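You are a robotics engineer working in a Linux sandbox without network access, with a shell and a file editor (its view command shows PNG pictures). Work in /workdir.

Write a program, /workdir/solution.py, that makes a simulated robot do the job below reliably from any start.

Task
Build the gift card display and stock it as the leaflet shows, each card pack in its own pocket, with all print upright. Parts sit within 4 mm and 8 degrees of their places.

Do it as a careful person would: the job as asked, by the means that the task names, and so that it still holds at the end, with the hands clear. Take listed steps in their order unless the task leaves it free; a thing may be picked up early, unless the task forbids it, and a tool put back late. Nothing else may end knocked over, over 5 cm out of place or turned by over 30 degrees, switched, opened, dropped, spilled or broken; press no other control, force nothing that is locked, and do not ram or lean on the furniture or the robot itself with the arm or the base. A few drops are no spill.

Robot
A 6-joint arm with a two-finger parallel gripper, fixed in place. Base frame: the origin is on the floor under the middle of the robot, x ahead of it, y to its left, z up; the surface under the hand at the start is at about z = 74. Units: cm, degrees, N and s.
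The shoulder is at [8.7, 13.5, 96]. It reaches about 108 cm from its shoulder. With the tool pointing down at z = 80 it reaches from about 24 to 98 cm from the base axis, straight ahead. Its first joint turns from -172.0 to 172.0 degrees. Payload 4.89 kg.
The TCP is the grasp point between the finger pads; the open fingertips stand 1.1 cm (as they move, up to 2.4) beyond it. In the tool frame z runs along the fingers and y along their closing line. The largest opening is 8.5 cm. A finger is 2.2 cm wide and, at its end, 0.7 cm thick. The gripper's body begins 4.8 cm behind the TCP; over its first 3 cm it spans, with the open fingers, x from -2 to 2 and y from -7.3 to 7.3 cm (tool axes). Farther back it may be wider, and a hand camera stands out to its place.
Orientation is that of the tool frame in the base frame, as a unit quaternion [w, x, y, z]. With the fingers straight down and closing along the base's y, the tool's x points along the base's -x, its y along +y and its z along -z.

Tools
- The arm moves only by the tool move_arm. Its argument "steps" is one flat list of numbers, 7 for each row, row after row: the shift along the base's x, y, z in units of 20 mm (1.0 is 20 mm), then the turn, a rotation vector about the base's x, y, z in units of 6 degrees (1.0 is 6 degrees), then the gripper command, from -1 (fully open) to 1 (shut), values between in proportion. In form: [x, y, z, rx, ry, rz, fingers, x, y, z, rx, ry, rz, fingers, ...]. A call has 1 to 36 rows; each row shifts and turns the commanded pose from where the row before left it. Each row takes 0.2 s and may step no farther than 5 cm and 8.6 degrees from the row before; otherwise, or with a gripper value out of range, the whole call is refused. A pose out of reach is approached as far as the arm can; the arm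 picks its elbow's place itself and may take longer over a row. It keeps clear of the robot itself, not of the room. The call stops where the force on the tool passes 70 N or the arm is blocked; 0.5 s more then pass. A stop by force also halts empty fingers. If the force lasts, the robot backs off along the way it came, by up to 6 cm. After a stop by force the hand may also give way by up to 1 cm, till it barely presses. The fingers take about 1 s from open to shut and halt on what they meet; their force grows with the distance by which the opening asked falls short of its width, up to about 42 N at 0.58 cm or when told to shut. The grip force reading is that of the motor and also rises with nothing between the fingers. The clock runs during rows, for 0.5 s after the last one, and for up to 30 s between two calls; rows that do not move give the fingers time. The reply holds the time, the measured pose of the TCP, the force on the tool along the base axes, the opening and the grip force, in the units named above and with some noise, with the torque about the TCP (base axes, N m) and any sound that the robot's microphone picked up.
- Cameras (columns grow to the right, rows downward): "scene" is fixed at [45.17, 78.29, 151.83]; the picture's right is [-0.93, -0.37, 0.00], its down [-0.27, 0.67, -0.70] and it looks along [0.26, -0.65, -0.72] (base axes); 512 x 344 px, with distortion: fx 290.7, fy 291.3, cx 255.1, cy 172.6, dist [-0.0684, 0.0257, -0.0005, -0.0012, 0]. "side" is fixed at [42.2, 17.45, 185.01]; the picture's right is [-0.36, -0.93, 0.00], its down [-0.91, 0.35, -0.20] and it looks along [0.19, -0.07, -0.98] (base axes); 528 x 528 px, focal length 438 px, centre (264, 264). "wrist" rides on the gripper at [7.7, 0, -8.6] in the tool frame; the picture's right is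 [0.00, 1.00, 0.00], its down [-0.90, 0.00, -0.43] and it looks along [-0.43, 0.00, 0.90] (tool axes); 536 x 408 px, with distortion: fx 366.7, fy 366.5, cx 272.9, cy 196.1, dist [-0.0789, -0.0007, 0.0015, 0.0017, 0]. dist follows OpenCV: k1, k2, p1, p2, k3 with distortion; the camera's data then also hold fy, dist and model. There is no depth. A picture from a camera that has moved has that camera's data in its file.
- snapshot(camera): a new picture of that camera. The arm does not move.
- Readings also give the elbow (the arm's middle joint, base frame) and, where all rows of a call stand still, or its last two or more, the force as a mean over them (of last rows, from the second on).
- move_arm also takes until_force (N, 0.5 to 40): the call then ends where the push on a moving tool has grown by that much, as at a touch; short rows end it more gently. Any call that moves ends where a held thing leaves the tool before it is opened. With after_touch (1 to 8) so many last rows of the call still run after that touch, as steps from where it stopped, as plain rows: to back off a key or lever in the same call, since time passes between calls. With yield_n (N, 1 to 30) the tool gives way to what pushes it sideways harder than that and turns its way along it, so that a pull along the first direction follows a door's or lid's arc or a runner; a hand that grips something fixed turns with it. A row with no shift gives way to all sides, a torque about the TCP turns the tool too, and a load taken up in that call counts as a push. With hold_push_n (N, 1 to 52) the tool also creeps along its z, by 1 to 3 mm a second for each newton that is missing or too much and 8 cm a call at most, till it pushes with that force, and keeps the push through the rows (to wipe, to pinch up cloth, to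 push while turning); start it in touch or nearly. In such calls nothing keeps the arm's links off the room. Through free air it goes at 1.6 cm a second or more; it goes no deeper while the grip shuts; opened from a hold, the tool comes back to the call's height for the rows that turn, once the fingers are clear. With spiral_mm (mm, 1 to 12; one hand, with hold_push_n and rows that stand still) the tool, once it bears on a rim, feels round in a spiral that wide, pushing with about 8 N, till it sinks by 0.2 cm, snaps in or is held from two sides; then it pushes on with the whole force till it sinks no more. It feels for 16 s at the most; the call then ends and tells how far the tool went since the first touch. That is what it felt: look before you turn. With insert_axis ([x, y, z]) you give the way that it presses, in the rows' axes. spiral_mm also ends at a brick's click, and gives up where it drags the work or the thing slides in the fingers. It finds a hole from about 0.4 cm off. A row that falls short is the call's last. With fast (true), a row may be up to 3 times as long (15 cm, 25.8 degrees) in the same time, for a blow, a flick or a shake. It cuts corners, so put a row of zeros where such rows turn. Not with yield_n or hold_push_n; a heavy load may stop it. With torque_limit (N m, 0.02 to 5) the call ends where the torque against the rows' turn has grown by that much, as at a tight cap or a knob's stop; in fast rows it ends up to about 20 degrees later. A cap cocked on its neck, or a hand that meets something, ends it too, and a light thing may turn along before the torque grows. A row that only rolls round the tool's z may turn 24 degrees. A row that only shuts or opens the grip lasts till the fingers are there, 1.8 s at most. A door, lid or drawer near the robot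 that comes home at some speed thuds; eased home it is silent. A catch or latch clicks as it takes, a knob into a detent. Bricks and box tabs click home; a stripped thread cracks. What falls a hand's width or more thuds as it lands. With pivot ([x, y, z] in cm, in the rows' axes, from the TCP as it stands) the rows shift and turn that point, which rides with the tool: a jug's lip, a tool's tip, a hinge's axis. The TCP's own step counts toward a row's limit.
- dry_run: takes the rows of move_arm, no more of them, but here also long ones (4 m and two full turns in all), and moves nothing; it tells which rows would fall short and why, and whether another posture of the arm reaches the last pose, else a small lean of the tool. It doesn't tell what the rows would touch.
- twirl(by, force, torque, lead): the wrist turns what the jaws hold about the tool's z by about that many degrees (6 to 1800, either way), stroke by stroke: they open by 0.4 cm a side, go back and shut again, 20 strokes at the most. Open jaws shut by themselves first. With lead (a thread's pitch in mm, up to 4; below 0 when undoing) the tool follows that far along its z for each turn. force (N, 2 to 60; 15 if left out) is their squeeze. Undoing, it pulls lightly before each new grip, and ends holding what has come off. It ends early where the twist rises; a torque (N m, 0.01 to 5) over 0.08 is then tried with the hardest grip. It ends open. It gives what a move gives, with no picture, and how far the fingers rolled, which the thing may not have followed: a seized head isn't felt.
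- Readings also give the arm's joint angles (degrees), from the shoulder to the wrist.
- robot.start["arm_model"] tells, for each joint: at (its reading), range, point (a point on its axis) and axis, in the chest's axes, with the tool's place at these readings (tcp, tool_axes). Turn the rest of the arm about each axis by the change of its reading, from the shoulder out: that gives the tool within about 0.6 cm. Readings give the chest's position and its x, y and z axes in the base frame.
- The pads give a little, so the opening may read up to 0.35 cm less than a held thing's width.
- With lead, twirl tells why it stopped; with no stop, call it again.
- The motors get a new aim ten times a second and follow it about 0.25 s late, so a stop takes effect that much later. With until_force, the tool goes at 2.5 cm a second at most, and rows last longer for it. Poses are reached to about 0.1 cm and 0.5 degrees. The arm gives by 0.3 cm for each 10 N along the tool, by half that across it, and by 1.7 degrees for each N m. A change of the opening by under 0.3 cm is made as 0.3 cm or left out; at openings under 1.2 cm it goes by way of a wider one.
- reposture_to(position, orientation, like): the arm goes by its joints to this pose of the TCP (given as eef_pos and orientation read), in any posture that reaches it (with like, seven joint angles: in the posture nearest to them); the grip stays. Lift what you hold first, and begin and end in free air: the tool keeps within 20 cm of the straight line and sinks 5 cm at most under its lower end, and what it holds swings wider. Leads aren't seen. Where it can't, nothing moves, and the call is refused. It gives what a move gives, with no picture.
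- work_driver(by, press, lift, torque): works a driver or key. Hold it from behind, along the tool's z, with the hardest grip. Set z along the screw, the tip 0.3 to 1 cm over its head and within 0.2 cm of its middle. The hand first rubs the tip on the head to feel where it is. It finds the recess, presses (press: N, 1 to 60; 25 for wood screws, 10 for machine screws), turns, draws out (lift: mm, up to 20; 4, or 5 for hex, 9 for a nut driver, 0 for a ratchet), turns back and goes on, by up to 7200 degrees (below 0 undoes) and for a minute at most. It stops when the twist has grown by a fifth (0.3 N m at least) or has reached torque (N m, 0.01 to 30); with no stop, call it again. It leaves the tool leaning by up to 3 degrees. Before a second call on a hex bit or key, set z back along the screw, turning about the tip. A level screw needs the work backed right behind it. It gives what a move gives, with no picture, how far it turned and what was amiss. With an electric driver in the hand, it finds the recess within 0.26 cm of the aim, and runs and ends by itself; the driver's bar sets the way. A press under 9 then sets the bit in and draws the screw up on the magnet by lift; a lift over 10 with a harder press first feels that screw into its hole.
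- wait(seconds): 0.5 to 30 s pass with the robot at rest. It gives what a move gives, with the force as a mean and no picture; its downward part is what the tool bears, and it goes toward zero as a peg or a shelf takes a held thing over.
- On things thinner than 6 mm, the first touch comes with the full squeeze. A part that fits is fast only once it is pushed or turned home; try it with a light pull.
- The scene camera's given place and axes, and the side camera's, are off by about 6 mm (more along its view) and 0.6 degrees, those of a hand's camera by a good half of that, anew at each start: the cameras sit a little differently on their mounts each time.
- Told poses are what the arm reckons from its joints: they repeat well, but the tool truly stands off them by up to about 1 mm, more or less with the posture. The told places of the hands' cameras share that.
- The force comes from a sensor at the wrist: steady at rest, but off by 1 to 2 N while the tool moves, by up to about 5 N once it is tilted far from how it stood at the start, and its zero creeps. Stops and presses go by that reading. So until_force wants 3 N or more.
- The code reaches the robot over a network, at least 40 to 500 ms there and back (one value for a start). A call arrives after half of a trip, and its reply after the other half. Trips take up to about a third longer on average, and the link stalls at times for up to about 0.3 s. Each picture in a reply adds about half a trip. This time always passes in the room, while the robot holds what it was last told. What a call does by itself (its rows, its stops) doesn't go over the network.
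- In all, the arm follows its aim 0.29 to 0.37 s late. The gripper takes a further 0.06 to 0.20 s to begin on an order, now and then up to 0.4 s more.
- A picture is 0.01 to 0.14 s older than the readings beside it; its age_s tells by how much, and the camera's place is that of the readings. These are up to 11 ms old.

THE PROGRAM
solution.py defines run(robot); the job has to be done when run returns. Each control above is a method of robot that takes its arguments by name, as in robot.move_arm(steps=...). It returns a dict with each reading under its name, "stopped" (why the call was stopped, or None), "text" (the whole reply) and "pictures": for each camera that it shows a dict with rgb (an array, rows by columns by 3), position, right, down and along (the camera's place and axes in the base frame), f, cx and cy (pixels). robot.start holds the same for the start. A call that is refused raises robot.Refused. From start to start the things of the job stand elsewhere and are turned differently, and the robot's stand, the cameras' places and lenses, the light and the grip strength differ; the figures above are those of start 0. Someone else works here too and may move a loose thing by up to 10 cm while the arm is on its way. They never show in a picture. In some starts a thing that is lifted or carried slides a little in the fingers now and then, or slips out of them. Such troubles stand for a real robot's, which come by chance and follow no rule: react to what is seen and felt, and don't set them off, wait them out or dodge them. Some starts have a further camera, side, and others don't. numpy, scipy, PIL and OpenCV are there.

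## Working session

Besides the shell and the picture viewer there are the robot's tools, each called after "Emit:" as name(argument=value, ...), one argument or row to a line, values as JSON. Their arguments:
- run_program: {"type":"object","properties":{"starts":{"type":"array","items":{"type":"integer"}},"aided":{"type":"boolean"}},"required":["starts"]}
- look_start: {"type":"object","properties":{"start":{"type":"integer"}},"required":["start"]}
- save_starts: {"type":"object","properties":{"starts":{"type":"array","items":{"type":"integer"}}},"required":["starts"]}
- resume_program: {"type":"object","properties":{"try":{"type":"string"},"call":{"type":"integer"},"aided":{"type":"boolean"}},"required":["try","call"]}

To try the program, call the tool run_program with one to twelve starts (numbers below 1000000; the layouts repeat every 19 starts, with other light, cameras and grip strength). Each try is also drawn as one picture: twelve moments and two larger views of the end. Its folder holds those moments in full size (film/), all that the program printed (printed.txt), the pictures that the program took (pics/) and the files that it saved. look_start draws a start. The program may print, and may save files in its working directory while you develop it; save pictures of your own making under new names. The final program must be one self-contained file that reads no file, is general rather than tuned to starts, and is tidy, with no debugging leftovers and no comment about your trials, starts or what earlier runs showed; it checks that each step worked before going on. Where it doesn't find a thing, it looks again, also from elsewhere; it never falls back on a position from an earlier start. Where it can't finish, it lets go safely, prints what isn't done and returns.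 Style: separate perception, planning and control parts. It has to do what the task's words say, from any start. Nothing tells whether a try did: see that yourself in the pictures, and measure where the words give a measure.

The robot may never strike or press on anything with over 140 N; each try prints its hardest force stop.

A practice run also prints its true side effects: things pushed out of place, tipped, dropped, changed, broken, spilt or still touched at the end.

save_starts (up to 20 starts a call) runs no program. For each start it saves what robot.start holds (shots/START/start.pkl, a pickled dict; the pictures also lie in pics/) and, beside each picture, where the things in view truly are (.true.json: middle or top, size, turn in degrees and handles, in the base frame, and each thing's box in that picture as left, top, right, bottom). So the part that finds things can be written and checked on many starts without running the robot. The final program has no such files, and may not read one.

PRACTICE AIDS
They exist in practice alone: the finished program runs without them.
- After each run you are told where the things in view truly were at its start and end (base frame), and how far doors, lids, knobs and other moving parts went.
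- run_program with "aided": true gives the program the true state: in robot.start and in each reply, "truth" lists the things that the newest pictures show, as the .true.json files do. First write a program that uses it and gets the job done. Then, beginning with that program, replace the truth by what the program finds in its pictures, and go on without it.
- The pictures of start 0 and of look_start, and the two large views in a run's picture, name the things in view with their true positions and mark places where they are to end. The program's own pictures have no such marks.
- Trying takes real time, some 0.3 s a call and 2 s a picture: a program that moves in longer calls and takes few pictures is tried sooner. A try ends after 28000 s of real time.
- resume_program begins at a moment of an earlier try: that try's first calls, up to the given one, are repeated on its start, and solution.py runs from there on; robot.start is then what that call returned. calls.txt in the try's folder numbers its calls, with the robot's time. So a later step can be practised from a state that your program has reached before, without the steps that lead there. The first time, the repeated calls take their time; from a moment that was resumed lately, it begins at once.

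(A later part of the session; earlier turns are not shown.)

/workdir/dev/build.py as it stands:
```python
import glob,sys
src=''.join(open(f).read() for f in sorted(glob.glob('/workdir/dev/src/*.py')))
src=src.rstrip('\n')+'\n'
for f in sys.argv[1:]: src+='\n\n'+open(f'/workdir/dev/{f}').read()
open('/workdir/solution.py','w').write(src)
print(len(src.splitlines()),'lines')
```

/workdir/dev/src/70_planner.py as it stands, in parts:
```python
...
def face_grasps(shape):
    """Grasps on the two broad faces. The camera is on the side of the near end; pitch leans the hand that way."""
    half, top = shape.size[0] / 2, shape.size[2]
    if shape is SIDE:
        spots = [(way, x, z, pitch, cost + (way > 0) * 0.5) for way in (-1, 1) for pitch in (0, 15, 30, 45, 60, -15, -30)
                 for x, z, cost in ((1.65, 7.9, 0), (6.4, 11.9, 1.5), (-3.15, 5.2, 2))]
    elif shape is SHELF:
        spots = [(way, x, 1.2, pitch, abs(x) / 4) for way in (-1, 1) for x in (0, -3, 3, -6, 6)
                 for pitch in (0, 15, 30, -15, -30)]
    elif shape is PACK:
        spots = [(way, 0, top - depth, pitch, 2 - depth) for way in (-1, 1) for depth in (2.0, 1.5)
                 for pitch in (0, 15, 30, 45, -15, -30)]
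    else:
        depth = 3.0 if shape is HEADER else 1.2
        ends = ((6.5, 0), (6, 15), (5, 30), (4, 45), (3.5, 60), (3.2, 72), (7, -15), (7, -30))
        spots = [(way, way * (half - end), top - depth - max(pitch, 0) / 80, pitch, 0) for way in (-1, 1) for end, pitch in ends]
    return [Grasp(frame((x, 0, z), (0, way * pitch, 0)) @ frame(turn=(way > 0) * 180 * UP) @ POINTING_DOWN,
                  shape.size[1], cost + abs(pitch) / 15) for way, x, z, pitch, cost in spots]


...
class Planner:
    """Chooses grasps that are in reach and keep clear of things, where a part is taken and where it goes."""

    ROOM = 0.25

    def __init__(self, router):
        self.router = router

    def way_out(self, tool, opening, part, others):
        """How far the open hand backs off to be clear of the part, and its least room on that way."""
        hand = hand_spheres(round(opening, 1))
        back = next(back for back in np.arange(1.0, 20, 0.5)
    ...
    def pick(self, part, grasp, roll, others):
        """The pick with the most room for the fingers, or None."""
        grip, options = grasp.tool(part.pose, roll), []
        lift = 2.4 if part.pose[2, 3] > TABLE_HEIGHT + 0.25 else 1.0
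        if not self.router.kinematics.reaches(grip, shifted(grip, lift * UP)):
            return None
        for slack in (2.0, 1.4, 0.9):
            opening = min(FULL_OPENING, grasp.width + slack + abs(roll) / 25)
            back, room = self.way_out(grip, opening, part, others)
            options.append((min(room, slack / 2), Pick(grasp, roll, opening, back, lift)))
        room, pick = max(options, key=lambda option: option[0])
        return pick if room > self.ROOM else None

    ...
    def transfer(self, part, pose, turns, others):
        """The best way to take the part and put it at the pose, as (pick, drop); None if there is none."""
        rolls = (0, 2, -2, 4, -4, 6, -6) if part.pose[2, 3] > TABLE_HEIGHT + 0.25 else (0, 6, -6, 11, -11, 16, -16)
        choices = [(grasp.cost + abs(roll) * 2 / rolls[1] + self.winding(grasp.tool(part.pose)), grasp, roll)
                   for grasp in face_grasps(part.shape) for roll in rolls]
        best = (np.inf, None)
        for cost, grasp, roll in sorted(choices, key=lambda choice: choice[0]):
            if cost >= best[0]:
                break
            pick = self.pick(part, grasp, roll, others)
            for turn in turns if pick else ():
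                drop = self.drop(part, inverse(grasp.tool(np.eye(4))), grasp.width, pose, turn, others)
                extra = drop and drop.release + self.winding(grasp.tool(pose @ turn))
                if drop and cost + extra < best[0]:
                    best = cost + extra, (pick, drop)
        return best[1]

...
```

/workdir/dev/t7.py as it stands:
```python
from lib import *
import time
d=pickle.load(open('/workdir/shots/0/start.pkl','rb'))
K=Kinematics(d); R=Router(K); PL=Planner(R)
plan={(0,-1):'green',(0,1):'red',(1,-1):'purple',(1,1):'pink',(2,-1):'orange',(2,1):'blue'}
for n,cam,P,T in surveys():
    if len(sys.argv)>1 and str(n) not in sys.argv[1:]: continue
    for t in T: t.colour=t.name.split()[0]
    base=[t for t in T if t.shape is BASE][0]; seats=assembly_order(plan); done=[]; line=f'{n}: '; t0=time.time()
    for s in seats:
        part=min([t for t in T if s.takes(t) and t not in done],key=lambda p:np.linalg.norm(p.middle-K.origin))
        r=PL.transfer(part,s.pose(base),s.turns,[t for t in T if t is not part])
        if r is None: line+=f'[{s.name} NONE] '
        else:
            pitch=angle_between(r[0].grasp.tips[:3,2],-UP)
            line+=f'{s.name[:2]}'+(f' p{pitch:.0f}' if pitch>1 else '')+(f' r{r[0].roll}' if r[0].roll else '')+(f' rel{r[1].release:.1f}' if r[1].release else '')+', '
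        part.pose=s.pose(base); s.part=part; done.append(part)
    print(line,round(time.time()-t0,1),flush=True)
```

View /workdir/view/a.png

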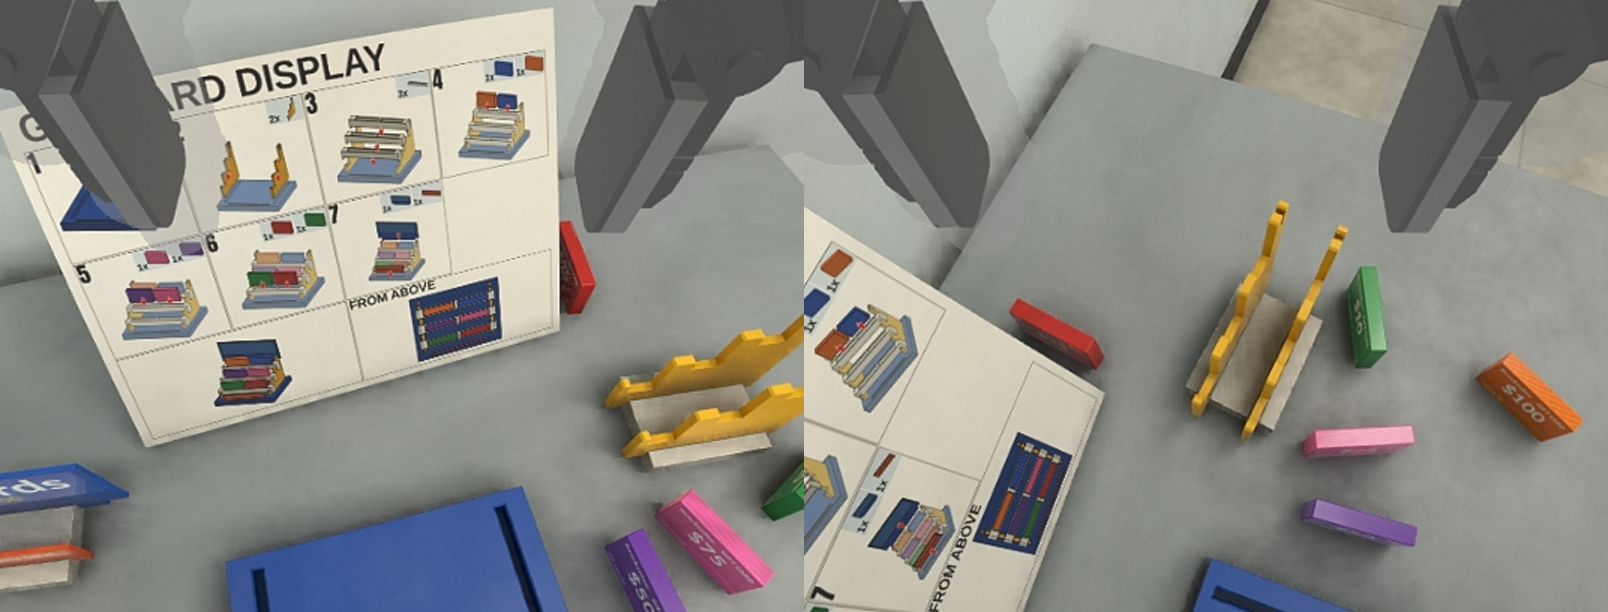

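```bash
cd /workdir/dev && python3 - <<'E'
p='src/70_planner.py'; s=open(p).read()
s=s.replace('''        spots = [(way, 0, top - depth, pitch, 2 - depth) for way in (-1, 1) for depth in (2.0, 1.5)
                 for pitch in (0, 15, 30, 45, -15, -30)]''','''        spots = [(way, way * x, top - depth, pitch, depth + abs(x) / 2) for way in (-1, 1) for depth in (1.6,)
                 for x in (0, 2.6, -2.6) for pitch in (0, 15, 30, 45, 60, -15, -30, -45)]''')
s=s.replace("else 1.2\n","else 1.0\n").replace("(0, 6, -6, 11, -11, 16, -16)","(0, 6, -6, 11, -11, 16, -16, 22, -22)")
s=s.replace("ROOM = 0.25","ROOM = 0.22")
open(p,'w').write(s)
E
python3 t7.py 20 27 25 21; python3 build.py f_log.py
```

```text
20: le, ri, sh, sh, sh, or, bl, pu rel0.7, pi rel0.7, gr rel0.7, re rel0.7, he, st rel1.5,  2.2
21: le, ri r-6, sh, sh, sh, or, bl, pu rel0.7, pi rel0.7, gr rel0.7, re rel0.7, he p45, st r4 rel1.5,  2.3
25: le, ri, sh, sh, sh, or, bl, pu rel0.7, pi rel0.7, gr p45 rel0.1, re rel0.7, he, st rel1.5,  2.8
27: le, ri, sh, sh, sh, or, bl, pu rel0.7, pi rel0.7, gr rel0.7, re p30 rel1.0, he, st rel1.5,  2.5
1441 lines
```

Emit:
run_program(
  starts=[20,24,26,29],
  aided=true,
)

```text
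start 20: the program ran to its end; ended at 340 s after 163 calls; force stops 0; side effects: gift blue is still touched; picture: runs/008_start20/film.png
truly, at the start (base frame, cm): stepped side middle [76.7, -25.8, 81.9], turned -99.0 degrees; stepped side middle [81.6, -26.6, 81.9], turned -99.0 degrees; card shelf middle [56.1, 10.0, 75.6], turned -100.0 degrees; card shelf middle [68.6, 29.0, 75.6], turned -87.0 degrees; card shelf middle [76.6, 24.4, 75.6], turned -100.0 degrees; green card pack middle [68.8, -42.8, 76.7], turned 151.0 degrees; red card pack middle [88.8, -2.4, 76.7], turned 76.0 degrees; purple card pack middle [55.4, -14.4, 76.7], turned -97.0 degrees; pink card pack middle [58.8, -37.0, 76.7], turned -112.0 degrees; orange card pack middle [69.0, -21.6, 76.7], turned -98.0 degrees; blue card pack middle [79.5, -45.9, 76.7], turned -122.0 degrees; orange strip middle [85.0, 23.3, 76.8], turned -98.0 degrees; header sign middle [89.2, 22.8, 79.8], turned -98.0 degrees; display base middle [72.5, -3.0, 75.3], turned -90.0 degrees
truly, at the end (base frame, cm): stepped side middle [73.3, 7.0, 82.1], turned 0.0 degrees; stepped side middle [73.3, -13.1, 82.1], turned 0.0 degrees; card shelf middle [67.7, -3.0, 78.8], turned 90.0 degrees; card shelf middle [72.5, -2.9, 82.0], turned 90.0 degrees; card shelf middle [77.4, -3.1, 85.2], turned 90.0 degrees; green card pack middle [68.8, -42.8, 76.7], turned 151.0 degrees; red card pack middle [88.8, -2.4, 76.7], turned 76.0 degrees; purple card pack middle [55.4, -14.4, 76.7], turned -97.0 degrees; pink card pack middle [58.8, -37.0, 76.7], turned -112.0 degrees; orange card pack middle [77.3, 1.7, 87.5], turned -90.0 degrees; blue card pack middle [77.1, -8.0, 89.5], turned -89.0 degrees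; orange strip middle [85.0, 23.3, 76.8], turned -98.0 degrees; header sign middle [89.2, 22.8, 79.8], turned -98.0 degrees; display base middle [72.5, -3.0, 75.3], turned -90.0 degrees; side rack middle [79.2, -26.2, 75.0], turned -99.0 degrees; leaflet middle [105.4, 0.0, 87.3], turned -89.0 degrees
Not done: the blue pack did not go in

start 24: the program ran to its end; ended at 218 s after 102 calls; force stops 0; side effects: gift shelf1 is still touched; picture: runs/008_start24/film.png
truly, at the start (base frame, cm): stepped side middle [62.7, -21.9, 81.9], turned -104.0 degrees; stepped side middle [67.6, -23.1, 81.9], turned -104.0 degrees; card shelf middle [48.9, 38.4, 75.6], turned -113.0 degrees; card shelf middle [59.0, 32.9, 75.6], turned -92.0 degrees; card shelf middle [65.6, 35.4, 75.6], turned -97.0 degrees; green card pack middle [48.1, -32.6, 76.7], turned 155.0 degrees; red card pack middle [48.0, 10.6, 76.7], turned -50.0 degrees; purple card pack middle [58.8, -42.1, 76.7], turned 61.0 degrees; pink card pack middle [75.7, -35.9, 76.7], turned -61.0 degrees; orange card pack middle [67.6, -43.2, 76.7], turned -136.0 degrees; blue card pack middle [45.0, -6.9, 76.7], turned 107.0 degrees; orange strip middle [72.0, 33.8, 76.8], turned -92.0 degrees; header sign middle [76.4, 33.6, 79.8], turned -92.0 degrees; side rack middle [65.1, -22.5, 75.0], turned -104.0 degrees; leaflet middle [84.2, -6.9, 87.3], turned -92.0 degrees; display base middle [62.5, 2.0, 75.3], turned -90.0 degrees
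truly, at the end (base frame, cm): stepped side middle [63.2, 11.9, 82.2], turned 0.0 degrees; stepped side middle [63.3, -7.9, 82.2], turned 0.0 degrees; card shelf middle [57.7, 2.0, 78.8], turned 90.0 degrees; card shelf middle [62.6, 1.7, 84.4], turned 89.0 degrees; card shelf middle [65.6, 35.4, 75.6], turned -97.0 degrees; green card pack middle [48.1, -32.6, 76.7], turned 155.0 degrees; red card pack middle [48.0, 10.6, 76.7], turned -50.0 degrees; purple card pack middle [58.8, -42.1, 76.7], turned 61.0 degrees; pink card pack middle [75.7, -35.9, 76.7], turned -61.0 degrees; orange card pack middle [67.6, -43.2, 76.7], turned -136.0 degrees; blue card pack middle [45.0, -6.9, 76.7], turned 107.0 degrees; orange strip middle [72.0, 33.8, 76.8], turned -92.0 degrees; header sign middle [76.4, 33.6, 79.8], turned -92.0 degrees; display base middle [62.5, 2.0, 75.3], turned -90.0 degrees; leaflet middle [84.2, -6.9, 87.3], turned -92.0 degrees; side rack middle [65.1, -22.5, 75.0], turned -104.0 degrees
Not done: the shelf 2 did not go in

start 26: the program ran to its end; ended at 134 s after 60 calls; force stops 0; side effects: gift side1 is still touched; picture: runs/008_start26/film.png
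truly, at the start (base frame, cm): stepped side middle [69.5, -30.6, 81.9], turned -110.0 degrees; stepped side middle [74.2, -32.3, 81.9], turned -110.0 degrees; card shelf middle [43.5, 9.5, 75.6], turned -60.0 degrees; card shelf middle [55.7, 23.7, 75.6], turned -88.0 degrees; card shelf middle [67.9, 27.1, 75.6], turned -95.0 degrees; green card pack middle [85.8, -35.1, 76.7], turned -112.0 degrees; red card pack middle [78.0, -12.4, 76.7], turned 87.0 degrees; purple card pack middle [53.2, -39.2, 76.7], turned -146.0 degrees; pink card pack middle [68.7, -46.1, 76.7], turned 22.0 degrees; orange card pack middle [76.0, 0.5, 76.7], turned 84.0 degrees; blue card pack middle [57.0, -28.4, 76.7], turned 33.0 degrees; orange strip middle [74.6, 18.4, 76.8], turned -91.0 degrees; header sign middle [78.9, 18.4, 79.8], turned -91.0 degrees; display base middle [62.5, -3.0, 75.3], turned -90.0 degrees; sign rack middle [76.9, 18.4, 75.0], turned -91.0 degrees
truly, at the end (base frame, cm): stepped side middle [63.2, 7.1, 82.1], turned 0.0 degrees; stepped side middle [63.3, -13.2, 83.8], turned 1.0 degrees; card shelf middle [43.5, 9.5, 75.6], turned -60.0 degrees; card shelf middle [55.7, 23.7, 75.6], turned -88.0 degrees; card shelf middle [67.9, 27.1, 75.6], turned -95.0 degrees; green card pack middle [85.8, -35.1, 76.7], turned -112.0 degrees; red card pack middle [78.0, -12.4, 76.7], turned 87.0 degrees; purple card pack middle [53.2, -39.2, 76.7], turned -146.0 degrees; pink card pack middle [68.7, -46.1, 76.7], turned 22.0 degrees; orange card pack middle [76.0, 0.5, 76.7], turned 84.0 degrees; blue card pack middle [57.0, -28.4, 76.7], turned 33.0 degrees; orange strip middle [74.6, 18.4, 76.8], turned -91.0 degrees; header sign middle [78.9, 18.4, 79.8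], turned -91.0 degrees; display base middle [62.5, -3.0, 75.3], turned -90.0 degrees; side rack middle [71.9, -31.4, 75.0], turned -110.0 degrees; leaflet middle [94.9, -5.1, 87.3], turned -87.0 degrees
Not done: the right side did not go in

start 29: the program ran to its end; ended at 334 s after 163 calls; force stops 0; side effects: gift blue is still touched; picture: runs/008_start29/film.png
truly, at the start (base frame, cm): stepped side middle [76.4, -32.1, 81.9], turned -94.0 degrees; stepped side middle [81.4, -32.4, 81.9], turned -94.0 degrees; card shelf middle [49.2, 15.2, 75.6], turned -110.0 degrees; card shelf middle [63.0, 25.7, 75.6], turned -104.0 degrees; card shelf middle [72.3, 25.0, 75.6], turned -85.0 degrees; green card pack middle [76.5, -20.3, 76.7], turned 166.0 degrees; red card pack middle [66.0, -21.4, 76.7], turned -154.0 degrees; purple card pack middle [54.4, -39.7, 76.7], turned -53.0 degrees; pink card pack middle [65.3, -32.3, 76.7], turned 92.0 degrees; orange card pack middle [79.5, -47.0, 76.7], turned 123.0 degrees; blue card pack middle [54.2, -23.4, 76.7], turned 110.0 degrees; orange strip middle [79.2, 28.9, 76.8], turned -95.0 degrees; header sign middle [83.5, 28.5, 79.8], turned -95.0 degrees; display base middle [67.5, -3.0, 75.3], turned -90.0 degrees
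truly, at the end (base frame, cm): stepped side middle [68.3, 7.1, 82.1], turned 0.0 degrees; stepped side middle [68.3, -13.1, 82.1], turned 0.0 degrees; card shelf middle [62.8, -3.0, 78.8], turned 90.0 degrees; card shelf middle [67.6, -2.9, 82.0], turned -90.0 degrees; card shelf middle [72.4, -3.1, 85.2], turned 90.0 degrees; green card pack middle [76.5, -20.3, 76.7], turned 166.0 degrees; red card pack middle [66.0, -21.4, 76.7], turned -154.0 degrees; purple card pack middle [54.4, -39.7, 76.7], turned -53.0 degrees; pink card pack middle [65.3, -32.3, 76.7], turned 92.0 degrees; orange card pack middle [72.4, 1.7, 87.5], turned -90.0 degrees; blue card pack middle [72.3, -7.5, 89.4], turned -90.0 degrees; orange strip middle [79.2, 28.9, 76.8], turned -95.0 degrees; header sign middle [83.5, 28.5, 79.8], turned -95.0 degrees; display base middle [67.5, -3.0, 75.3], turned -90.0 degrees; leaflet middle [95.8, -8.9, 87.3], turned -91.0 degrees; side rack middle [78.9, -32.3, 75.0], turned -94.0 degrees
Not done: the blue pack did not go in
```

```bash
cd /workdir/dev && wc -l src/*.py && cat src/90_job.py && cat src/80_control.py
```

```text
   83 src/10_geometry.py
  134 src/20_shapes.py
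   38 src/30_hand.py
  288 src/40_edges.py
  139 src/50_finder.py
  111 src/55_scene.py
  166 src/60_kinematics.py
  175 src/70_planner.py
   78 src/80_control.py
  182 src/90_job.py
 1394 total
# ======================================================================================
# Control: the job
# ======================================================================================

SURVEY = [((44, -2), 60, -5, 10), ((48, 38), 60, 45, 12), ((78, 38), 54, 65, 22), ((86, 14), 56, 0, 32),
          ((86, -14), 56, -15, 32), ((64, 20), 52, -70, 22), ((76, -40), 54, -70, 22), ((46, -42), 60, -55, 12),
          ((62, -28), 52, 70, 22)]
BASE_VIEWS = [(36, 100, 15), (36, 0, 15), (36, -100, 15), (34, 0, 50)]


class Job:
    def __init__(self, robot):
        self.scene, kinematics = Scene(), Kinematics(robot.start)
        self.arm, self.router = Arm(robot, kinematics, self.scene.camera), Router(kinematics)
        self.planner = Planner(self.router)
        self.seats, self.held, self.hold = [], None, None

    @property
    def display(self):
        return [self.scene.base] + [seat.part for seat in self.seats if seat.part]

    def body(self):
        hand = hand_spheres(round(self.arm.opening, 1))
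        return np.vstack([hand, skin_spheres(self.held.shape, self.hold)]) if self.held else hand

    def travel(self, goal):
        """Takes the hand to the goal round all known things; False if there is no way."""
        waypoints = self.router.route(self.arm.aim, goal, self.body(), self.scene.known(self.held))
        if waypoints is None:
            return False
        stopped = self.arm.follow(waypoints, *((3.0, 7.0) if self.held else (4.0, 8.0)))
        if stopped:
            raise Trouble(f'stopped on the way: {stopped}')
        return True

    def picture(self):
        picture = self.arm.picture()
        if self.held:
            self.held.pose = picture.tool @ self.hold
        return picture

    def look(self, target, views, count=1):
        """Pictures of the target from the first views (distance, heading, slant) that the hand can get to."""
        pictures = []
        for view in views:
            tool = viewpoint(target, *view)
            if self.router.room([tool], self.body(), self.scene.known(self.held)) > 1.5 and self.travel(tool):
                pictures.append(self.picture())
                if len(pictures) == count:
                    break
        return pictures

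    def survey(self):
        return [picture for spot, *view in SURVEY for picture in self.look((*spot, TABLE_HEIGHT + 2), [view])]

    def take_stock(self):
        scene, pictures = self.scene, self.survey()
        scene.sketch(pictures)
        pictures += self.look(scene.base.middle + 1.3 * UP, BASE_VIEWS, len(BASE_VIEWS))
        if not calibrate(scene.camera, pictures, scene.base):
            raise Trouble('the base is not found')
        for thing in [scene.leaflet, *scene.parts]:
            scene.find(thing, pictures)
        scene.note_racks()
        self.seats = assembly_order(scene.read_plan(pictures))

    def search(self, part, near):
        bearing = heading_of(near - self.router.kinematics.origin)
        views = [(distance, bearing + turn, slant) for distance, slant in ((42, 20), (46, 35)) for turn in (0, 70, -70)]
        area = [(middle - 22, middle + 22) for middle in near[:2]]
        part.pose = None
        if not self.scene.find(part, self.look((*near[:2], TABLE_HEIGHT + 2), views, 3), area):
            if not self.scene.find(part, self.survey()):
                raise Trouble(f'the {part.name} is not found')

    def take(self, part, seat):
        scene, arm = self.scene, self.arm
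        plan = self.planner.transfer(part, seat.pose(scene.base), seat.turns, scene.known(part))
        if plan is None:
            raise Trouble(f'no grasp on the {part.name}')
        pick, drop = plan
        entry = pick.poses(part)[0]
        for back, rise in itertools.product((4, 7, 10, 14), (0, 3, 6)):
            stand = shifted(entry @ frame((0, 0, -back)), rise * UP)
            stand = self.router.raised(stand, self.body(), 0, 0)
            if stand is not None and self.router.room([stand], self.body(), scene.known()) > 1.5 and self.travel(stand):
                break
        else:
            raise Trouble(f'no way to the {part.name}')
        lean = 2.0 if part.shape in RACKS else 0.1
        if not scene.refit(part, [self.picture()], (0.8, 0.8, 0.1, lean, 0.1, 3)):
            self.search(part, part.middle)
            raise Trouble(f'the {part.name} has moved')
        entry, grip, lifted = pick.poses(part)
        arm.grip(pick.opening)
        if not self.travel(entry):
            raise Trouble(f'no way to the {part.name}')
        if arm.feel(grip, 8, 0.5):
            arm.follow([entry], 1.0)
            raise Trouble(f'the fingers met something at the {part.name}')
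        arm.grip(0.0)
        if not -0.4 < arm.opening - pick.grasp.width < 0.3:
            arm.grip(pick.opening)
            arm.follow([entry], 1.0)
            raise Trouble(f'the {part.name} is not in the grip')
        self.held, self.hold = part, inverse(pick.grasp.tool(np.eye(4))) if pick.roll else inverse(arm.tool) @ part.pose
        stopped = arm.follow([lifted], 0.6)
        if stopped:
            raise Trouble(f'the {part.name} did not come up: {stopped}')
        return drop

    def measure(self, seat):
        """Sees how the part lies in the hand and where the display stands from here."""
        picture = self.picture()
        if not self.scene.hold_in(picture, self.held):
            raise Trouble(f'the {self.held.name} is not seen in the hand')
        self.hold = inverse(picture.tool) @ self.held.pose
        self.scene.register(picture, self.display)
        for support in seat.supports:
            if support.shape is SHELF:
                self.scene.refit(support.part, [picture], (0.25, 0.15, 0.05, 0.1, 0.1, 0.5))

    def put(self, seat, drop):
        arm, part = self.arm, self.held

        def tool_at(height):
            return shifted(seat.pose(self.scene.base) @ drop.turn, height * UP) @ inverse(self.hold)

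        if not self.travel(tool_at(drop.hover + 0.8)):
            raise Trouble(f'no way to the seat of the {seat.name}')
        self.measure(seat)
        arm.follow([tool_at(drop.hover)], 0.5)
        self.measure(seat)
        miss = (seat.pose(self.scene.base)[:3, 3] - (arm.tool @ self.hold)[:3, 3]) * (1, 1, 0)
        foot = (arm.tool @ self.hold)[2, 3] - seat.pose(self.scene.base)[2, 3]
        start = shifted(arm.aim, arm.tool[:3, 3] - arm.aim[:3, 3] + miss)
        arm.run([start])
        arm.feel(shifted(start, (drop.release - 0.1 * (drop.release == 0) - foot) * UP), 12)
        self.measure(seat)
        height = (arm.tool @ self.hold)[2, 3] - seat.pose(self.scene.base)[2, 3]
        if height > drop.release + 0.6:
            raise Trouble(f'the {seat.name} did not go in')
        arm.grip(drop.opening)
        self.held, seat.part, part.pose = None, part, seat.pose(self.scene.base)
        arm.follow([arm.aim @ frame((0, 0, -drop.back))], 1.0)
        clear = self.router.raised(arm.aim, hand_spheres(FULL_OPENING), max(t.middle[2] + t.shape.size[2] / 2 for t in self.display) + 1, 0)
        arm.follow([clear], 2.0)
        arm.grip(FULL_OPENING)

    def check(self, seat):
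        scene = self.scene
        target = carried(scene.base.pose, (seat.local[0, 3] / 2, seat.local[1, 3] / 2, seat.local[2, 3] / 2 + 5))
        ahead = heading_of(scene.base.pose[:3, 1])
        pictures = self.look(target, [(distance, ahead, slant) for distance in (34, 40) for slant in (45, 35, 25)])
        scene.register(pictures[0], [thing for thing in self.display if thing is not seat.part])
        seat.part.pose = seat.pose(scene.base)
        scene.refit(seat.part, pictures, (0.4, 0.4, 0.6, 2, 2, 1))

    def work(self):
        self.take_stock()
        origin = self.router.kinematics.origin
        for seat in self.seats:
            for _ in range(3):
                parts = [part for part in self.scene.parts if seat.takes(part) and part not in self.display]
                part = min(parts, key=lambda part: np.linalg.norm(part.middle - origin))
                try:
                    drop = self.take(part, seat)
                    break
                except Trouble as trouble:
                    print(trouble)
                    if self.held:
                        raise
                    self.arm.grip(FULL_OPENING)
            self.put(seat, drop)
            self.check(seat)


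def run(robot):
    try:
        Job(robot).work()
    except Trouble as trouble:
        print(f'Not done: {trouble}')
# ======================================================================================
# Control: the arm
# ======================================================================================

class Trouble(Exception):
    """A step didn't go as planned."""


class Arm:
    """Moves the tool through poses, works the fingers and takes pictures."""

    MOST_ROWS = 36

    def __init__(self, robot, kinematics, camera):
        self.robot, self.kinematics, self.camera = robot, kinematics, camera
        self.reading = robot.start
        self.aim, self.asked = self.tool, FULL_OPENING

    @property
    def tool(self):
        w, x, y, z = self.reading['orientation']
        return frame(self.reading['eef_pos'], Rotation.from_quat([x, y, z, w]).as_rotvec(degrees=True))

    @property
    def opening(self):
        return float(self.reading['width'])

    def run(self, poses, **options):
        """Goes through the poses, a row for each; returns why it stopped, if it did."""
        fingers = float(np.clip(1 - 2 * self.asked / FULL_OPENING, -1, 1))
        for first in range(0, len(poses), self.MOST_ROWS):
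            rows = []
            for pose in poses[first:first + self.MOST_ROWS]:
                shift, turn = pose[:3, 3] - self.aim[:3, 3], turn_of(pose @ inverse(self.aim))
                excess = max(1.0, np.linalg.norm(shift) / 4.9, np.linalg.norm(turn) / 8.5)
                rows += [*(shift / excess / 2), *(turn / excess / 6), fingers]
                self.aim = frame(self.aim[:3, 3] + shift / excess, turn_of(frame(turn=turn / excess) @ self.aim))
            self.reading = self.robot.move_arm(steps=[float(value) for value in rows], **options)
            miss = offset(self.aim, self.tool)
            if self.reading['stopped'] or np.linalg.norm(miss[:3]) > 0.6 or np.linalg.norm(miss[3:]) > 3:
                self.aim = self.tool
                return self.reading['stopped'] or 'fell short'
        return None

    def eased(self, start, end, shift, turn):
        """Poses from start to end that speed up and slow down gently."""
        span = self.kinematics.span(start, end, shift, turn)
        if span < 0.005:
            return []
        count = int(np.ceil(span + 2)) if span > 0.5 else 2
        speeds = np.minimum(np.minimum(np.arange(count), np.arange(count)[::-1]) + 1, 3.0)
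        return self.kinematics.between(start, end, np.cumsum(speeds) / speeds.sum())

    def follow(self, waypoints, shift=4.0, turn=8.0, **options):
        """Goes straight from waypoint to waypoint; returns why it stopped, if it did."""
        poses, start = [], self.aim
        for waypoint in waypoints:
            leg = self.eased(start, waypoint, shift, turn)
            if poses and len(poses) + len(leg) >= self.MOST_ROWS:
                stopped, poses = self.run(poses, **options), []
                if stopped:
                    return stopped
            poses, start = poses + leg, waypoint
        return self.run(poses + [start], **options)

    def feel(self, goal, force, step=0.3):
        """Goes slowly to the goal, or till it touches; returns why it stopped, if it did."""
        count = int(self.kinematics.span(self.aim, goal, step, 2)) + 1
        return self.run(self.kinematics.between(self.aim, goal, np.arange(1, count + 1) / count), until_force=force)

    def grip(self, opening):
        self.asked = opening
        return self.run([self.aim] * 2)

    def picture(self):
        return Picture(self.robot.snapshot(camera='wrist')['pictures']['wrist'], self.camera, self.opening)
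```

```bash
cd /workdir/dev && cat src/70_planner.py && cat src/20_shapes.py && cat f_log.py
```

```text
# ======================================================================================
# Planning: seats, grasps and transfers
# ======================================================================================

@dataclass(eq=False)
class Seat:
    """A place in the display: its pose in the base's frame, and the seats whose parts carry it."""
    name: str
    shape: Shape
    local: np.ndarray
    supports: list = field(default_factory=list)
    colour: str = None
    part: Thing = None

    def takes(self, part):
        return part.shape is self.shape and self.colour in (None, part.colour)

    @property
    def turns(self):
        """The ways round in which a part may sit here."""
        return [np.eye(4), HALF_TURN] if self.shape in (SHELF, PACK) else [np.eye(4)]

    def pose(self, base):
        """Where the seat is, going by how its supports truly stand."""
        nominal, drifts = base.pose @ self.local, []
        for support in self.supports:
            back = inverse(base.pose @ support.local)
            touch = np.clip(carried(back, nominal[:3, 3]), support.shape.low, support.shape.high)
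            drifts.append(carried(support.part.pose, touch) - carried(inverse(back), touch))
        return shifted(nominal, np.mean(drifts, axis=0) * (1, 1, 0)) if drifts else nominal


def assembly_order(plan):
    """The seats in the leaflet's order."""
    names = {-1: 'left', 1: 'right'}
    sides = [Seat(f'{names[way]} side', SIDE, frame((way * SIDE_X, SIDE_Y, SLOT_FLOOR), 90 * UP)) for way in names]
    shelves = [Seat(f'shelf {row + 1}', SHELF, frame((0, SIDE_Y + x, SLOT_FLOOR + floor - SHELF_LIP)), sides)
               for row, (x, floor) in enumerate(NOTCHES)]
    packs = [Seat(f'{plan[row, way]} pack', PACK, shelves[row].local @ frame((way * POCKET_X, 0, POCKET_FLOOR)),
                  [shelves[row]], plan[row, way]) for row in (2, 1, 0) for way in names]
    header = Seat('header', HEADER, frame((0, SIDE_Y + FORK_X, SLOT_FLOOR + FORK_FLOOR - HEADER_TAB)), sides)
    return [*sides, *shelves, *packs, header, Seat('strip', STRIP, frame((0, STRIP_Y, SLOT_FLOOR)))]


@dataclass(eq=False)
class Grasp:
    """The frame of the fingertips in a part's own frame, and the width that they close on."""
    tips: np.ndarray
    width: float
    cost: float

    def tool(self, pose, roll=0.0):
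        """The tool's pose on a part at this pose; a roll leans it out of the plane of the pads."""
        return pose @ self.tips @ frame((0, 0, -0.5), (roll, 0, 0)) @ frame((0, 0, 0.5 - fingertip(self.width)))


@lru_cache(maxsize=None)
def face_grasps(shape):
    """Grasps on the two broad faces. The camera is on the side of the near end; pitch leans the hand that way."""
    half, top = shape.size[0] / 2, shape.size[2]
    if shape is SIDE:
        spots = [(way, x, z, pitch, cost + (way > 0) * 0.5) for way in (-1, 1) for pitch in (0, 15, 30, 45, 60, -15, -30)
                 for x, z, cost in ((1.65, 7.9, 0), (6.4, 11.9, 1.5), (-3.15, 5.2, 2))]
    elif shape is SHELF:
        spots = [(way, x, 1.2, pitch, abs(x) / 4) for way in (-1, 1) for x in (0, -3, 3, -6, 6)
                 for pitch in (0, 15, 30, -15, -30)]
    elif shape is PACK:
        spots = [(way, way * x, top - depth, pitch, depth + abs(x) / 2) for way in (-1, 1) for depth in (1.6,)
                 for x in (0, 2.6, -2.6) for pitch in (0, 15, 30, 45, 60, -15, -30, -45)]
    else:
        depth = 3.0 if shape is HEADER else 1.0
        ends = ((6.5, 0), (6, 15), (5, 30), (4, 45), (3.5, 60), (3.2, 72), (7, -15), (7, -30))
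        spots = [(way, way * (half - end), top - depth - max(pitch, 0) / 80, pitch, 0) for way in (-1, 1) for end, pitch in ends]
    return [Grasp(frame((x, 0, z), (0, way * pitch, 0)) @ frame(turn=(way > 0) * 180 * UP) @ POINTING_DOWN,
                  shape.size[1], cost + abs(pitch) / 15) for way, x, z, pitch, cost in spots]


@dataclass
class Pick:
    """How to take a part: the fingers come in with this opening, from this far back along the tool."""
    grasp: Grasp
    roll: float
    opening: float
    back: float
    lift: float

    def poses(self, part):
        grip = self.grasp.tool(part.pose, self.roll)
        return grip @ frame((0, 0, -self.back)), grip, shifted(grip, self.lift * UP)


@dataclass
class Drop:
    """How to set a part down: from the hover height to the release height, both over its place."""
    turn: np.ndarray
    hover: float
    release: float
    opening: float
    back: float


class Planner:
    """Chooses grasps that are in reach and keep clear of things, where a part is taken and where it goes."""

    ROOM = 0.22

    def __init__(self, router):
        self.router = router

    def way_out(self, tool, opening, part, others):
        """How far the open hand backs off to be clear of the part, and its least room on that way."""
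        hand = hand_spheres(round(opening, 1))
        back = next(back for back in np.arange(1.0, 20, 0.5)
                    if clearance(placed(tool @ frame((0, 0, -back)), hand_spheres(0.0)), [part]) > 0.8)
        tools = [tool @ frame((0, 0, -step)) for step in np.linspace(0, back, 5)]
        if clearance(np.vstack([placed(step, hand) for step in tools]), [part]) < 0.1:
            return back, -1.0
        return back, self.router.room(tools, hand, others)

    def pick(self, part, grasp, roll, others):
        """The pick with the most room for the fingers, or None."""
        grip, options = grasp.tool(part.pose, roll), []
        lift = 2.4 if part.pose[2, 3] > TABLE_HEIGHT + 0.25 else 1.0
        if not self.router.kinematics.reaches(grip, shifted(grip, lift * UP)):
            return None
        for slack in (2.0, 1.4, 0.9):
            opening = min(FULL_OPENING, grasp.width + slack + abs(roll) / 25)
            back, room = self.way_out(grip, opening, part, others)
            options.append((min(room, slack / 2), Pick(grasp, roll, opening, back, lift)))
        room, pick = max(options, key=lambda option: option[0])
        return pick if room > self.ROOM else None

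    @staticmethod
    def hover_height(shape, pose, others):
        """The height over its place from which a part comes between the things round it."""
        return next((height + 0.1 for height in np.arange(7, 0.9, -0.1)
                     if clearance(skin_spheres(shape, shifted(pose, height * UP)), others) < 0.45), 1.0)

    def drop(self, part, hold, width, pose, turn, others):
        """The deepest release of a part, held at this pose in the tool, that the hand has room for; or None."""
        tool, opening = pose @ turn @ inverse(hold), max(1.3, width + 0.7)
        if not self.router.kinematics.reaches(tool):
            return None
        hover = self.hover_height(part.shape, pose, others)
        if not self.router.kinematics.reaches(shifted(tool, (hover + 3) * UP)):
            return None
        for release in np.arange(0, 1.55, 0.1):
            there = replace(part, pose=shifted(pose @ turn, release * UP))
            back, room = self.way_out(shifted(tool, release * UP), opening, there, others)
            if room > self.ROOM:
                return Drop(turn, hover, release, opening, back)
        return None

    def transfer(self, part, pose, turns, others):
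        """The best way to take the part and put it at the pose, as (pick, drop); None if there is none."""
        rolls = (0, 2, -2, 4, -4, 6, -6) if part.pose[2, 3] > TABLE_HEIGHT + 0.25 else (0, 6, -6, 11, -11, 16, -16, 22, -22)
        choices = [(grasp.cost + abs(roll) * 2 / rolls[1] + self.winding(grasp.tool(part.pose)), grasp, roll)
                   for grasp in face_grasps(part.shape) for roll in rolls]
        best = (np.inf, None)
        for cost, grasp, roll in sorted(choices, key=lambda choice: choice[0]):
            if cost >= best[0]:
                break
            pick = self.pick(part, grasp, roll, others)
            for turn in turns if pick else ():
                drop = self.drop(part, inverse(grasp.tool(np.eye(4))), grasp.width, pose, turn, others)
                extra = drop and drop.release + self.winding(grasp.tool(pose @ turn))
                if drop and cost + extra < best[0]:
                    best = cost + extra, (pick, drop)
        return best[1]

    def winding(self, tool):
        """A small cost for a wrist that is wound far round."""
        return abs(self.router.kinematics.attitude(tool)[3]) / 400


# ======================================================================================
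# The kit: shapes of the parts and their seats in the display
# ======================================================================================

def box(x, y, z):
    return [(x[0], y[0], z[0]), (x[1], y[1], z[1])]


def loop(corners):
    return list(zip(corners, corners[1:] + corners[:1]))


def level_rim(x, y, z):
    return loop([(x[0], y[0], z), (x[1], y[0], z), (x[1], y[1], z), (x[0], y[1], z)])


def slab_edges(outline, thickness):
    """The edges of an outline in x and z that is drawn out along y."""
    front, back = ([(x, side * thickness / 2, z) for x, z in outline] for side in (-1, 1))
    return loop(front) + loop(back) + list(zip(front, back))


def oblong(length, height):
    return [(-length / 2, 0), (length / 2, 0), (length / 2, height), (-length / 2, height)]


def mirrored(half):
    return half + [(-x, z) for x, z in reversed(half)]


class Shape:
    """A rigid part: boxes that fill it, and points along the edges that a camera can see."""

    def __init__(self, boxes, edges, spacing=0.45):
        self.boxes = np.array(boxes, float)
        self.low, self.high = self.boxes[:, 0].min(0), self.boxes[:, 1].max(0)
        self.middle = (self.low + self.high) / 2
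        self.size = self.high - self.low
        points, directions, numbers = [], [], []
        for number, (start, end) in enumerate(np.array(edges, float)):
            length = np.linalg.norm(end - start)
            if length > 0.35:
                count = max(3, round(length / spacing))
                points += [start + (end - start) * (i + 1) / (count + 1) for i in range(count)]
                directions += [(end - start) / length] * count
                numbers += [number] * count
        self.points, self.directions = np.array(points), np.array(directions)
        self.edge_numbers = np.array(numbers)
        self.skin = np.vstack([self.points[::2], np.array(edges, float)[:, 0]])

    def gaps(self, points):
        """The distance of each point from the part, below zero inside it."""
        beyond = np.maximum(self.boxes[:, 0] - points[:, None], points[:, None] - self.boxes[:, 1])
        return (np.linalg.norm(np.maximum(beyond, 0), axis=2) + np.minimum(beyond.max(2), 0)).min(1)


TABLE_HEIGHT = 74.0
BASE_TOP = 2.6
SLOT_FLOOR = 0.6
SIDE_X, SIDE_Y, STRIP_Y = 10.1, 0.76, -8.4
NOTCHES = [(-5.55, 3.3), (-0.75, 6.5), (4.05, 9.7)]
FORK_X, FORK_FLOOR = 6.75, 12.7
SHELF_LIP, POCKET_X, POCKET_FLOOR = 0.9, 4.82, 1.2
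HEADER_TAB = 1.3
RACK_FLOOR = 0.5
LEAFLET_REST = frame((0, 0, 0.45), (-30, 0, 0))
PLAN_MIDDLE, PLAN_SCALE = (10.08, 4.43), 0.354


def base_shape():
    slots = [((x - 0.42, x + 0.42), (SIDE_Y - 7.79, SIDE_Y + 7.79)) for x in (-SIDE_X, SIDE_X)]
    slots.append(((-8.55, 8.55), (STRIP_Y - 0.22, STRIP_Y + 0.22)))
    edges = slab_edges(oblong(25.0, BASE_TOP), 19.4)
    for x, y in slots:
        edges += level_rim(x, y, BASE_TOP - 0.15)
    low, top = (0, BASE_TOP), BASE_TOP - 0.15
    boxes = [box((-12.5, 12.5), (-9.7, 9.7), (0, top)),
             box((-12.5, -10.67), (-9.7, 9.7), low), box((10.67, 12.5), (-9.7, 9.7), low),
             box((-9.53, 9.53), (-8.03, 9.7), low), box((-12.5, 12.5), (8.7, 9.7), low),
             box((-12.5, 12.5), (-9.7, -8.77), low)]
    return Shape(boxes, edges, spacing=0.8)


def side_shape():
    columns = [(-7.75, NOTCHES[0][1] + 1.4)]
    for (x, floor), riser in zip(NOTCHES, (NOTCHES[1][1] + 1.4, NOTCHES[2][1] + 1.4, 14.9)):
        columns += [(x - 1.37, floor), (x + 1.37, riser)]
    columns += [(FORK_X - 0.26, FORK_FLOOR), (FORK_X + 0.26, 14.9), (7.75, 0)]
    outline, boxes = [(-7.75, 0)], []
    for number, ((left, top), (right, _)) in enumerate(zip(columns, columns[1:])):
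        boxes.append(box((left, right), (-0.4, 0.4), (0, top)))
        if number % 2:
            outline += [(left, top), (right, top)]
        else:
            outline += [(left, top - 0.2), (left + 0.2, top), (right - 0.2, top), (right, top - 0.2)]
    return Shape(boxes, slab_edges(outline + [(7.75, 0)], 0.8))


def shelf_shape():
    edges = slab_edges(mirrored([(10.6, SHELF_LIP), (10.6, 0.3), (10.9, 0), (11.2, 0), (11.2, 3.2)]), 2.6)
    boxes = [box((-11.2, 11.2), (-1.3, 1.3), (SHELF_LIP, 3.05)),
             box((-0.3, 0.3), (-1.3, 1.3), (SHELF_LIP, 3.2))]
    for side in (-1, 1):
        edges += level_rim((side * POCKET_X - 4.38, side * POCKET_X + 4.38), (-0.88, 0.88), 3.05)
        boxes += [box(sorted((side * 10.6, side * 11.2)), (-1.3, 1.3), (0, 3.2)),
                  box(sorted((side * 9.35, side * 11.2)), (-1.3, 1.3), (SHELF_LIP, 3.2)),
                  box((-11.2, 11.2), sorted((side * 1.03, side * 1.3)), (SHELF_LIP, 3.2))]
    return Shape(boxes, edges)


def plain_shape(length, thickness, height, spacing=0.45):
    boxes = [box((-length / 2, length / 2), (-thickness / 2, thickness / 2), (0, height))]
    return Shape(boxes, slab_edges(oblong(length, height), thickness), spacing)


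def header_shape():
    outline = mirrored([(9.4, 0), (9.62, 0.22), (9.62, HEADER_TAB), (11.7, HEADER_TAB), (11.7, 10.6)])
    boxes = [box((-11.7, 11.7), (-0.2, 0.2), (HEADER_TAB, 10.6)), box((-9.62, 9.62), (-0.2, 0.2), (0, 10.6))]
    return Shape(boxes, slab_edges(outline, 0.4), spacing=0.6)


def leaflet_shape():
    plan = [(PLAN_MIDDLE[0] + x * PLAN_SCALE, -0.15, PLAN_MIDDLE[1] + y * PLAN_SCALE)
            for x, y in ((-12.5, -9.7), (12.5, -9.7), (12.5, 9.7), (-12.5, 9.7))]
    sheet = [(x, -0.15, z) for x, z in oblong(42.0, 29.7)]
    return Shape([box((-21, 21), (-0.15, 0.15), (0, 29.7))], loop(sheet) + loop(plan), spacing=1.0)


BASE, SIDE, SHELF, HEADER = base_shape(), side_shape(), shelf_shape(), header_shape()
PACK, STRIP = plain_shape(8.6, 1.6, 5.4), plain_shape(17.0, 0.4, 4.6)
SIDE_RACK, SIGN_RACK = plain_shape(12.0, 9.0, 2.0), plain_shape(14.0, 8.5, 2.0)
LEAFLET = leaflet_shape()


import pickle,time,traceback
_L=[]; _T0=time.time(); _CALLS=[]; _LOGF=open('log.txt','w')
np.set_printoptions(precision=2,suppress=True,linewidth=200)
def _log(*a): print(*a,file=_LOGF,flush=True)
class _Rec:
    def __init__(s,r): s.r=r; s.start=r.start; s.Refused=r.Refused; s.n=0; s.truth=None; s.np=0
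    def __getattr__(s,name):
        def call(**k):
            out=getattr(s.r,name)(**k); s.n+=1; _CALLS.append((name,k,out))
            if out.get('truth'): s.truth=out['truth']
            if name=='snapshot': s.np+=1; _log(f'  #{s.n} snap {s.np-1}')
            else: _log(f"  #{s.n} {name} {len(k.get('steps',[]))//7}r {k.get('until_force','')} t={out['time']} p={out['eef_pos']} F={out['ft_force']} T={out['ft_torque']} w={out['width']} g={out['gripper_force']}",out['stopped'] or '',*[l for l in out['text'].split('\n') if 'sound' in l or 'heard' in l])
            return out
        return call
def _wrap(cls,name,after):
    f=getattr(cls,name)
    def g(self,*a,**k):
        t=time.time()
        try: r=f(self,*a,**k)
        except Trouble as e: _log(f'{name} TROUBLE {e}'); raise
        m=after(self,r,*a,**k)
        if m: _log(f'{name}: {m} ({time.time()-t:.1f}s)')
        return r
    setattr(cls,name,g)
_fe=fit_edges; _FITS=[]
def fit_edges(pictures,things,anchor,spread,others=()):
    f=_fe(pictures,things,anchor,spread,others)
    if _REC.n>26 and len(pictures)<4:
        _log(f'    fit {things[0].name}x{len(things)} {offset(anchor,f.motion@anchor)} sup {f.support:.2f} of {f.expected:.0f}')
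        _FITS.append((_REC.n,[(t.name,t.pose.copy()) for t in things],[(t.name,t.pose.copy()) for t in others],f.motion,pictures[0].camera.error,anchor,spread,[p.opening for p in pictures]))
    return f
_wrap(Planner,'transfer',lambda s,r,part,*a:f'{part.name} '+(f'tips {offset(POINTING_DOWN,r[0].grasp.tips)} roll {r[0].roll} open {r[0].opening:.1f} back {r[0].back} | hover {r[1].hover:.1f} rel {r[1].release:.1f} back {r[1].back}' if r else 'NONE'))
_wrap(Router,'route',lambda s,r,*a:'NONE' if r is None else None)
_wrap(Job,'take',lambda s,r,*a:f'hold {offset(POINTING_DOWN,s.hold)}')
_wrap(Job,'put',lambda s,r,*a:'ok')
_wrap(Job,'measure',lambda s,r,seat:f'part-seat {offset(seat.pose(s.scene.base),s.held.pose if s.held.pose[:3,0]@seat.pose(s.scene.base)[:3,0]>0 else s.held.pose@HALF_TURN)}')
_wrap(Job,'check',lambda s,r,seat:f'== {seat.name} {offset(s.scene.base.pose@seat.local,seat.part.pose)}')
_run=run
def run(robot):
    global _REC
    _REC=_Rec(robot)
    try: _run(_REC)
    except Exception: _log(traceback.format_exc()); print(traceback.format_exc()[-300:])
    finally:
        pickle.dump((robot.start,_CALLS,_FITS),open('rec.pkl','wb'))
```

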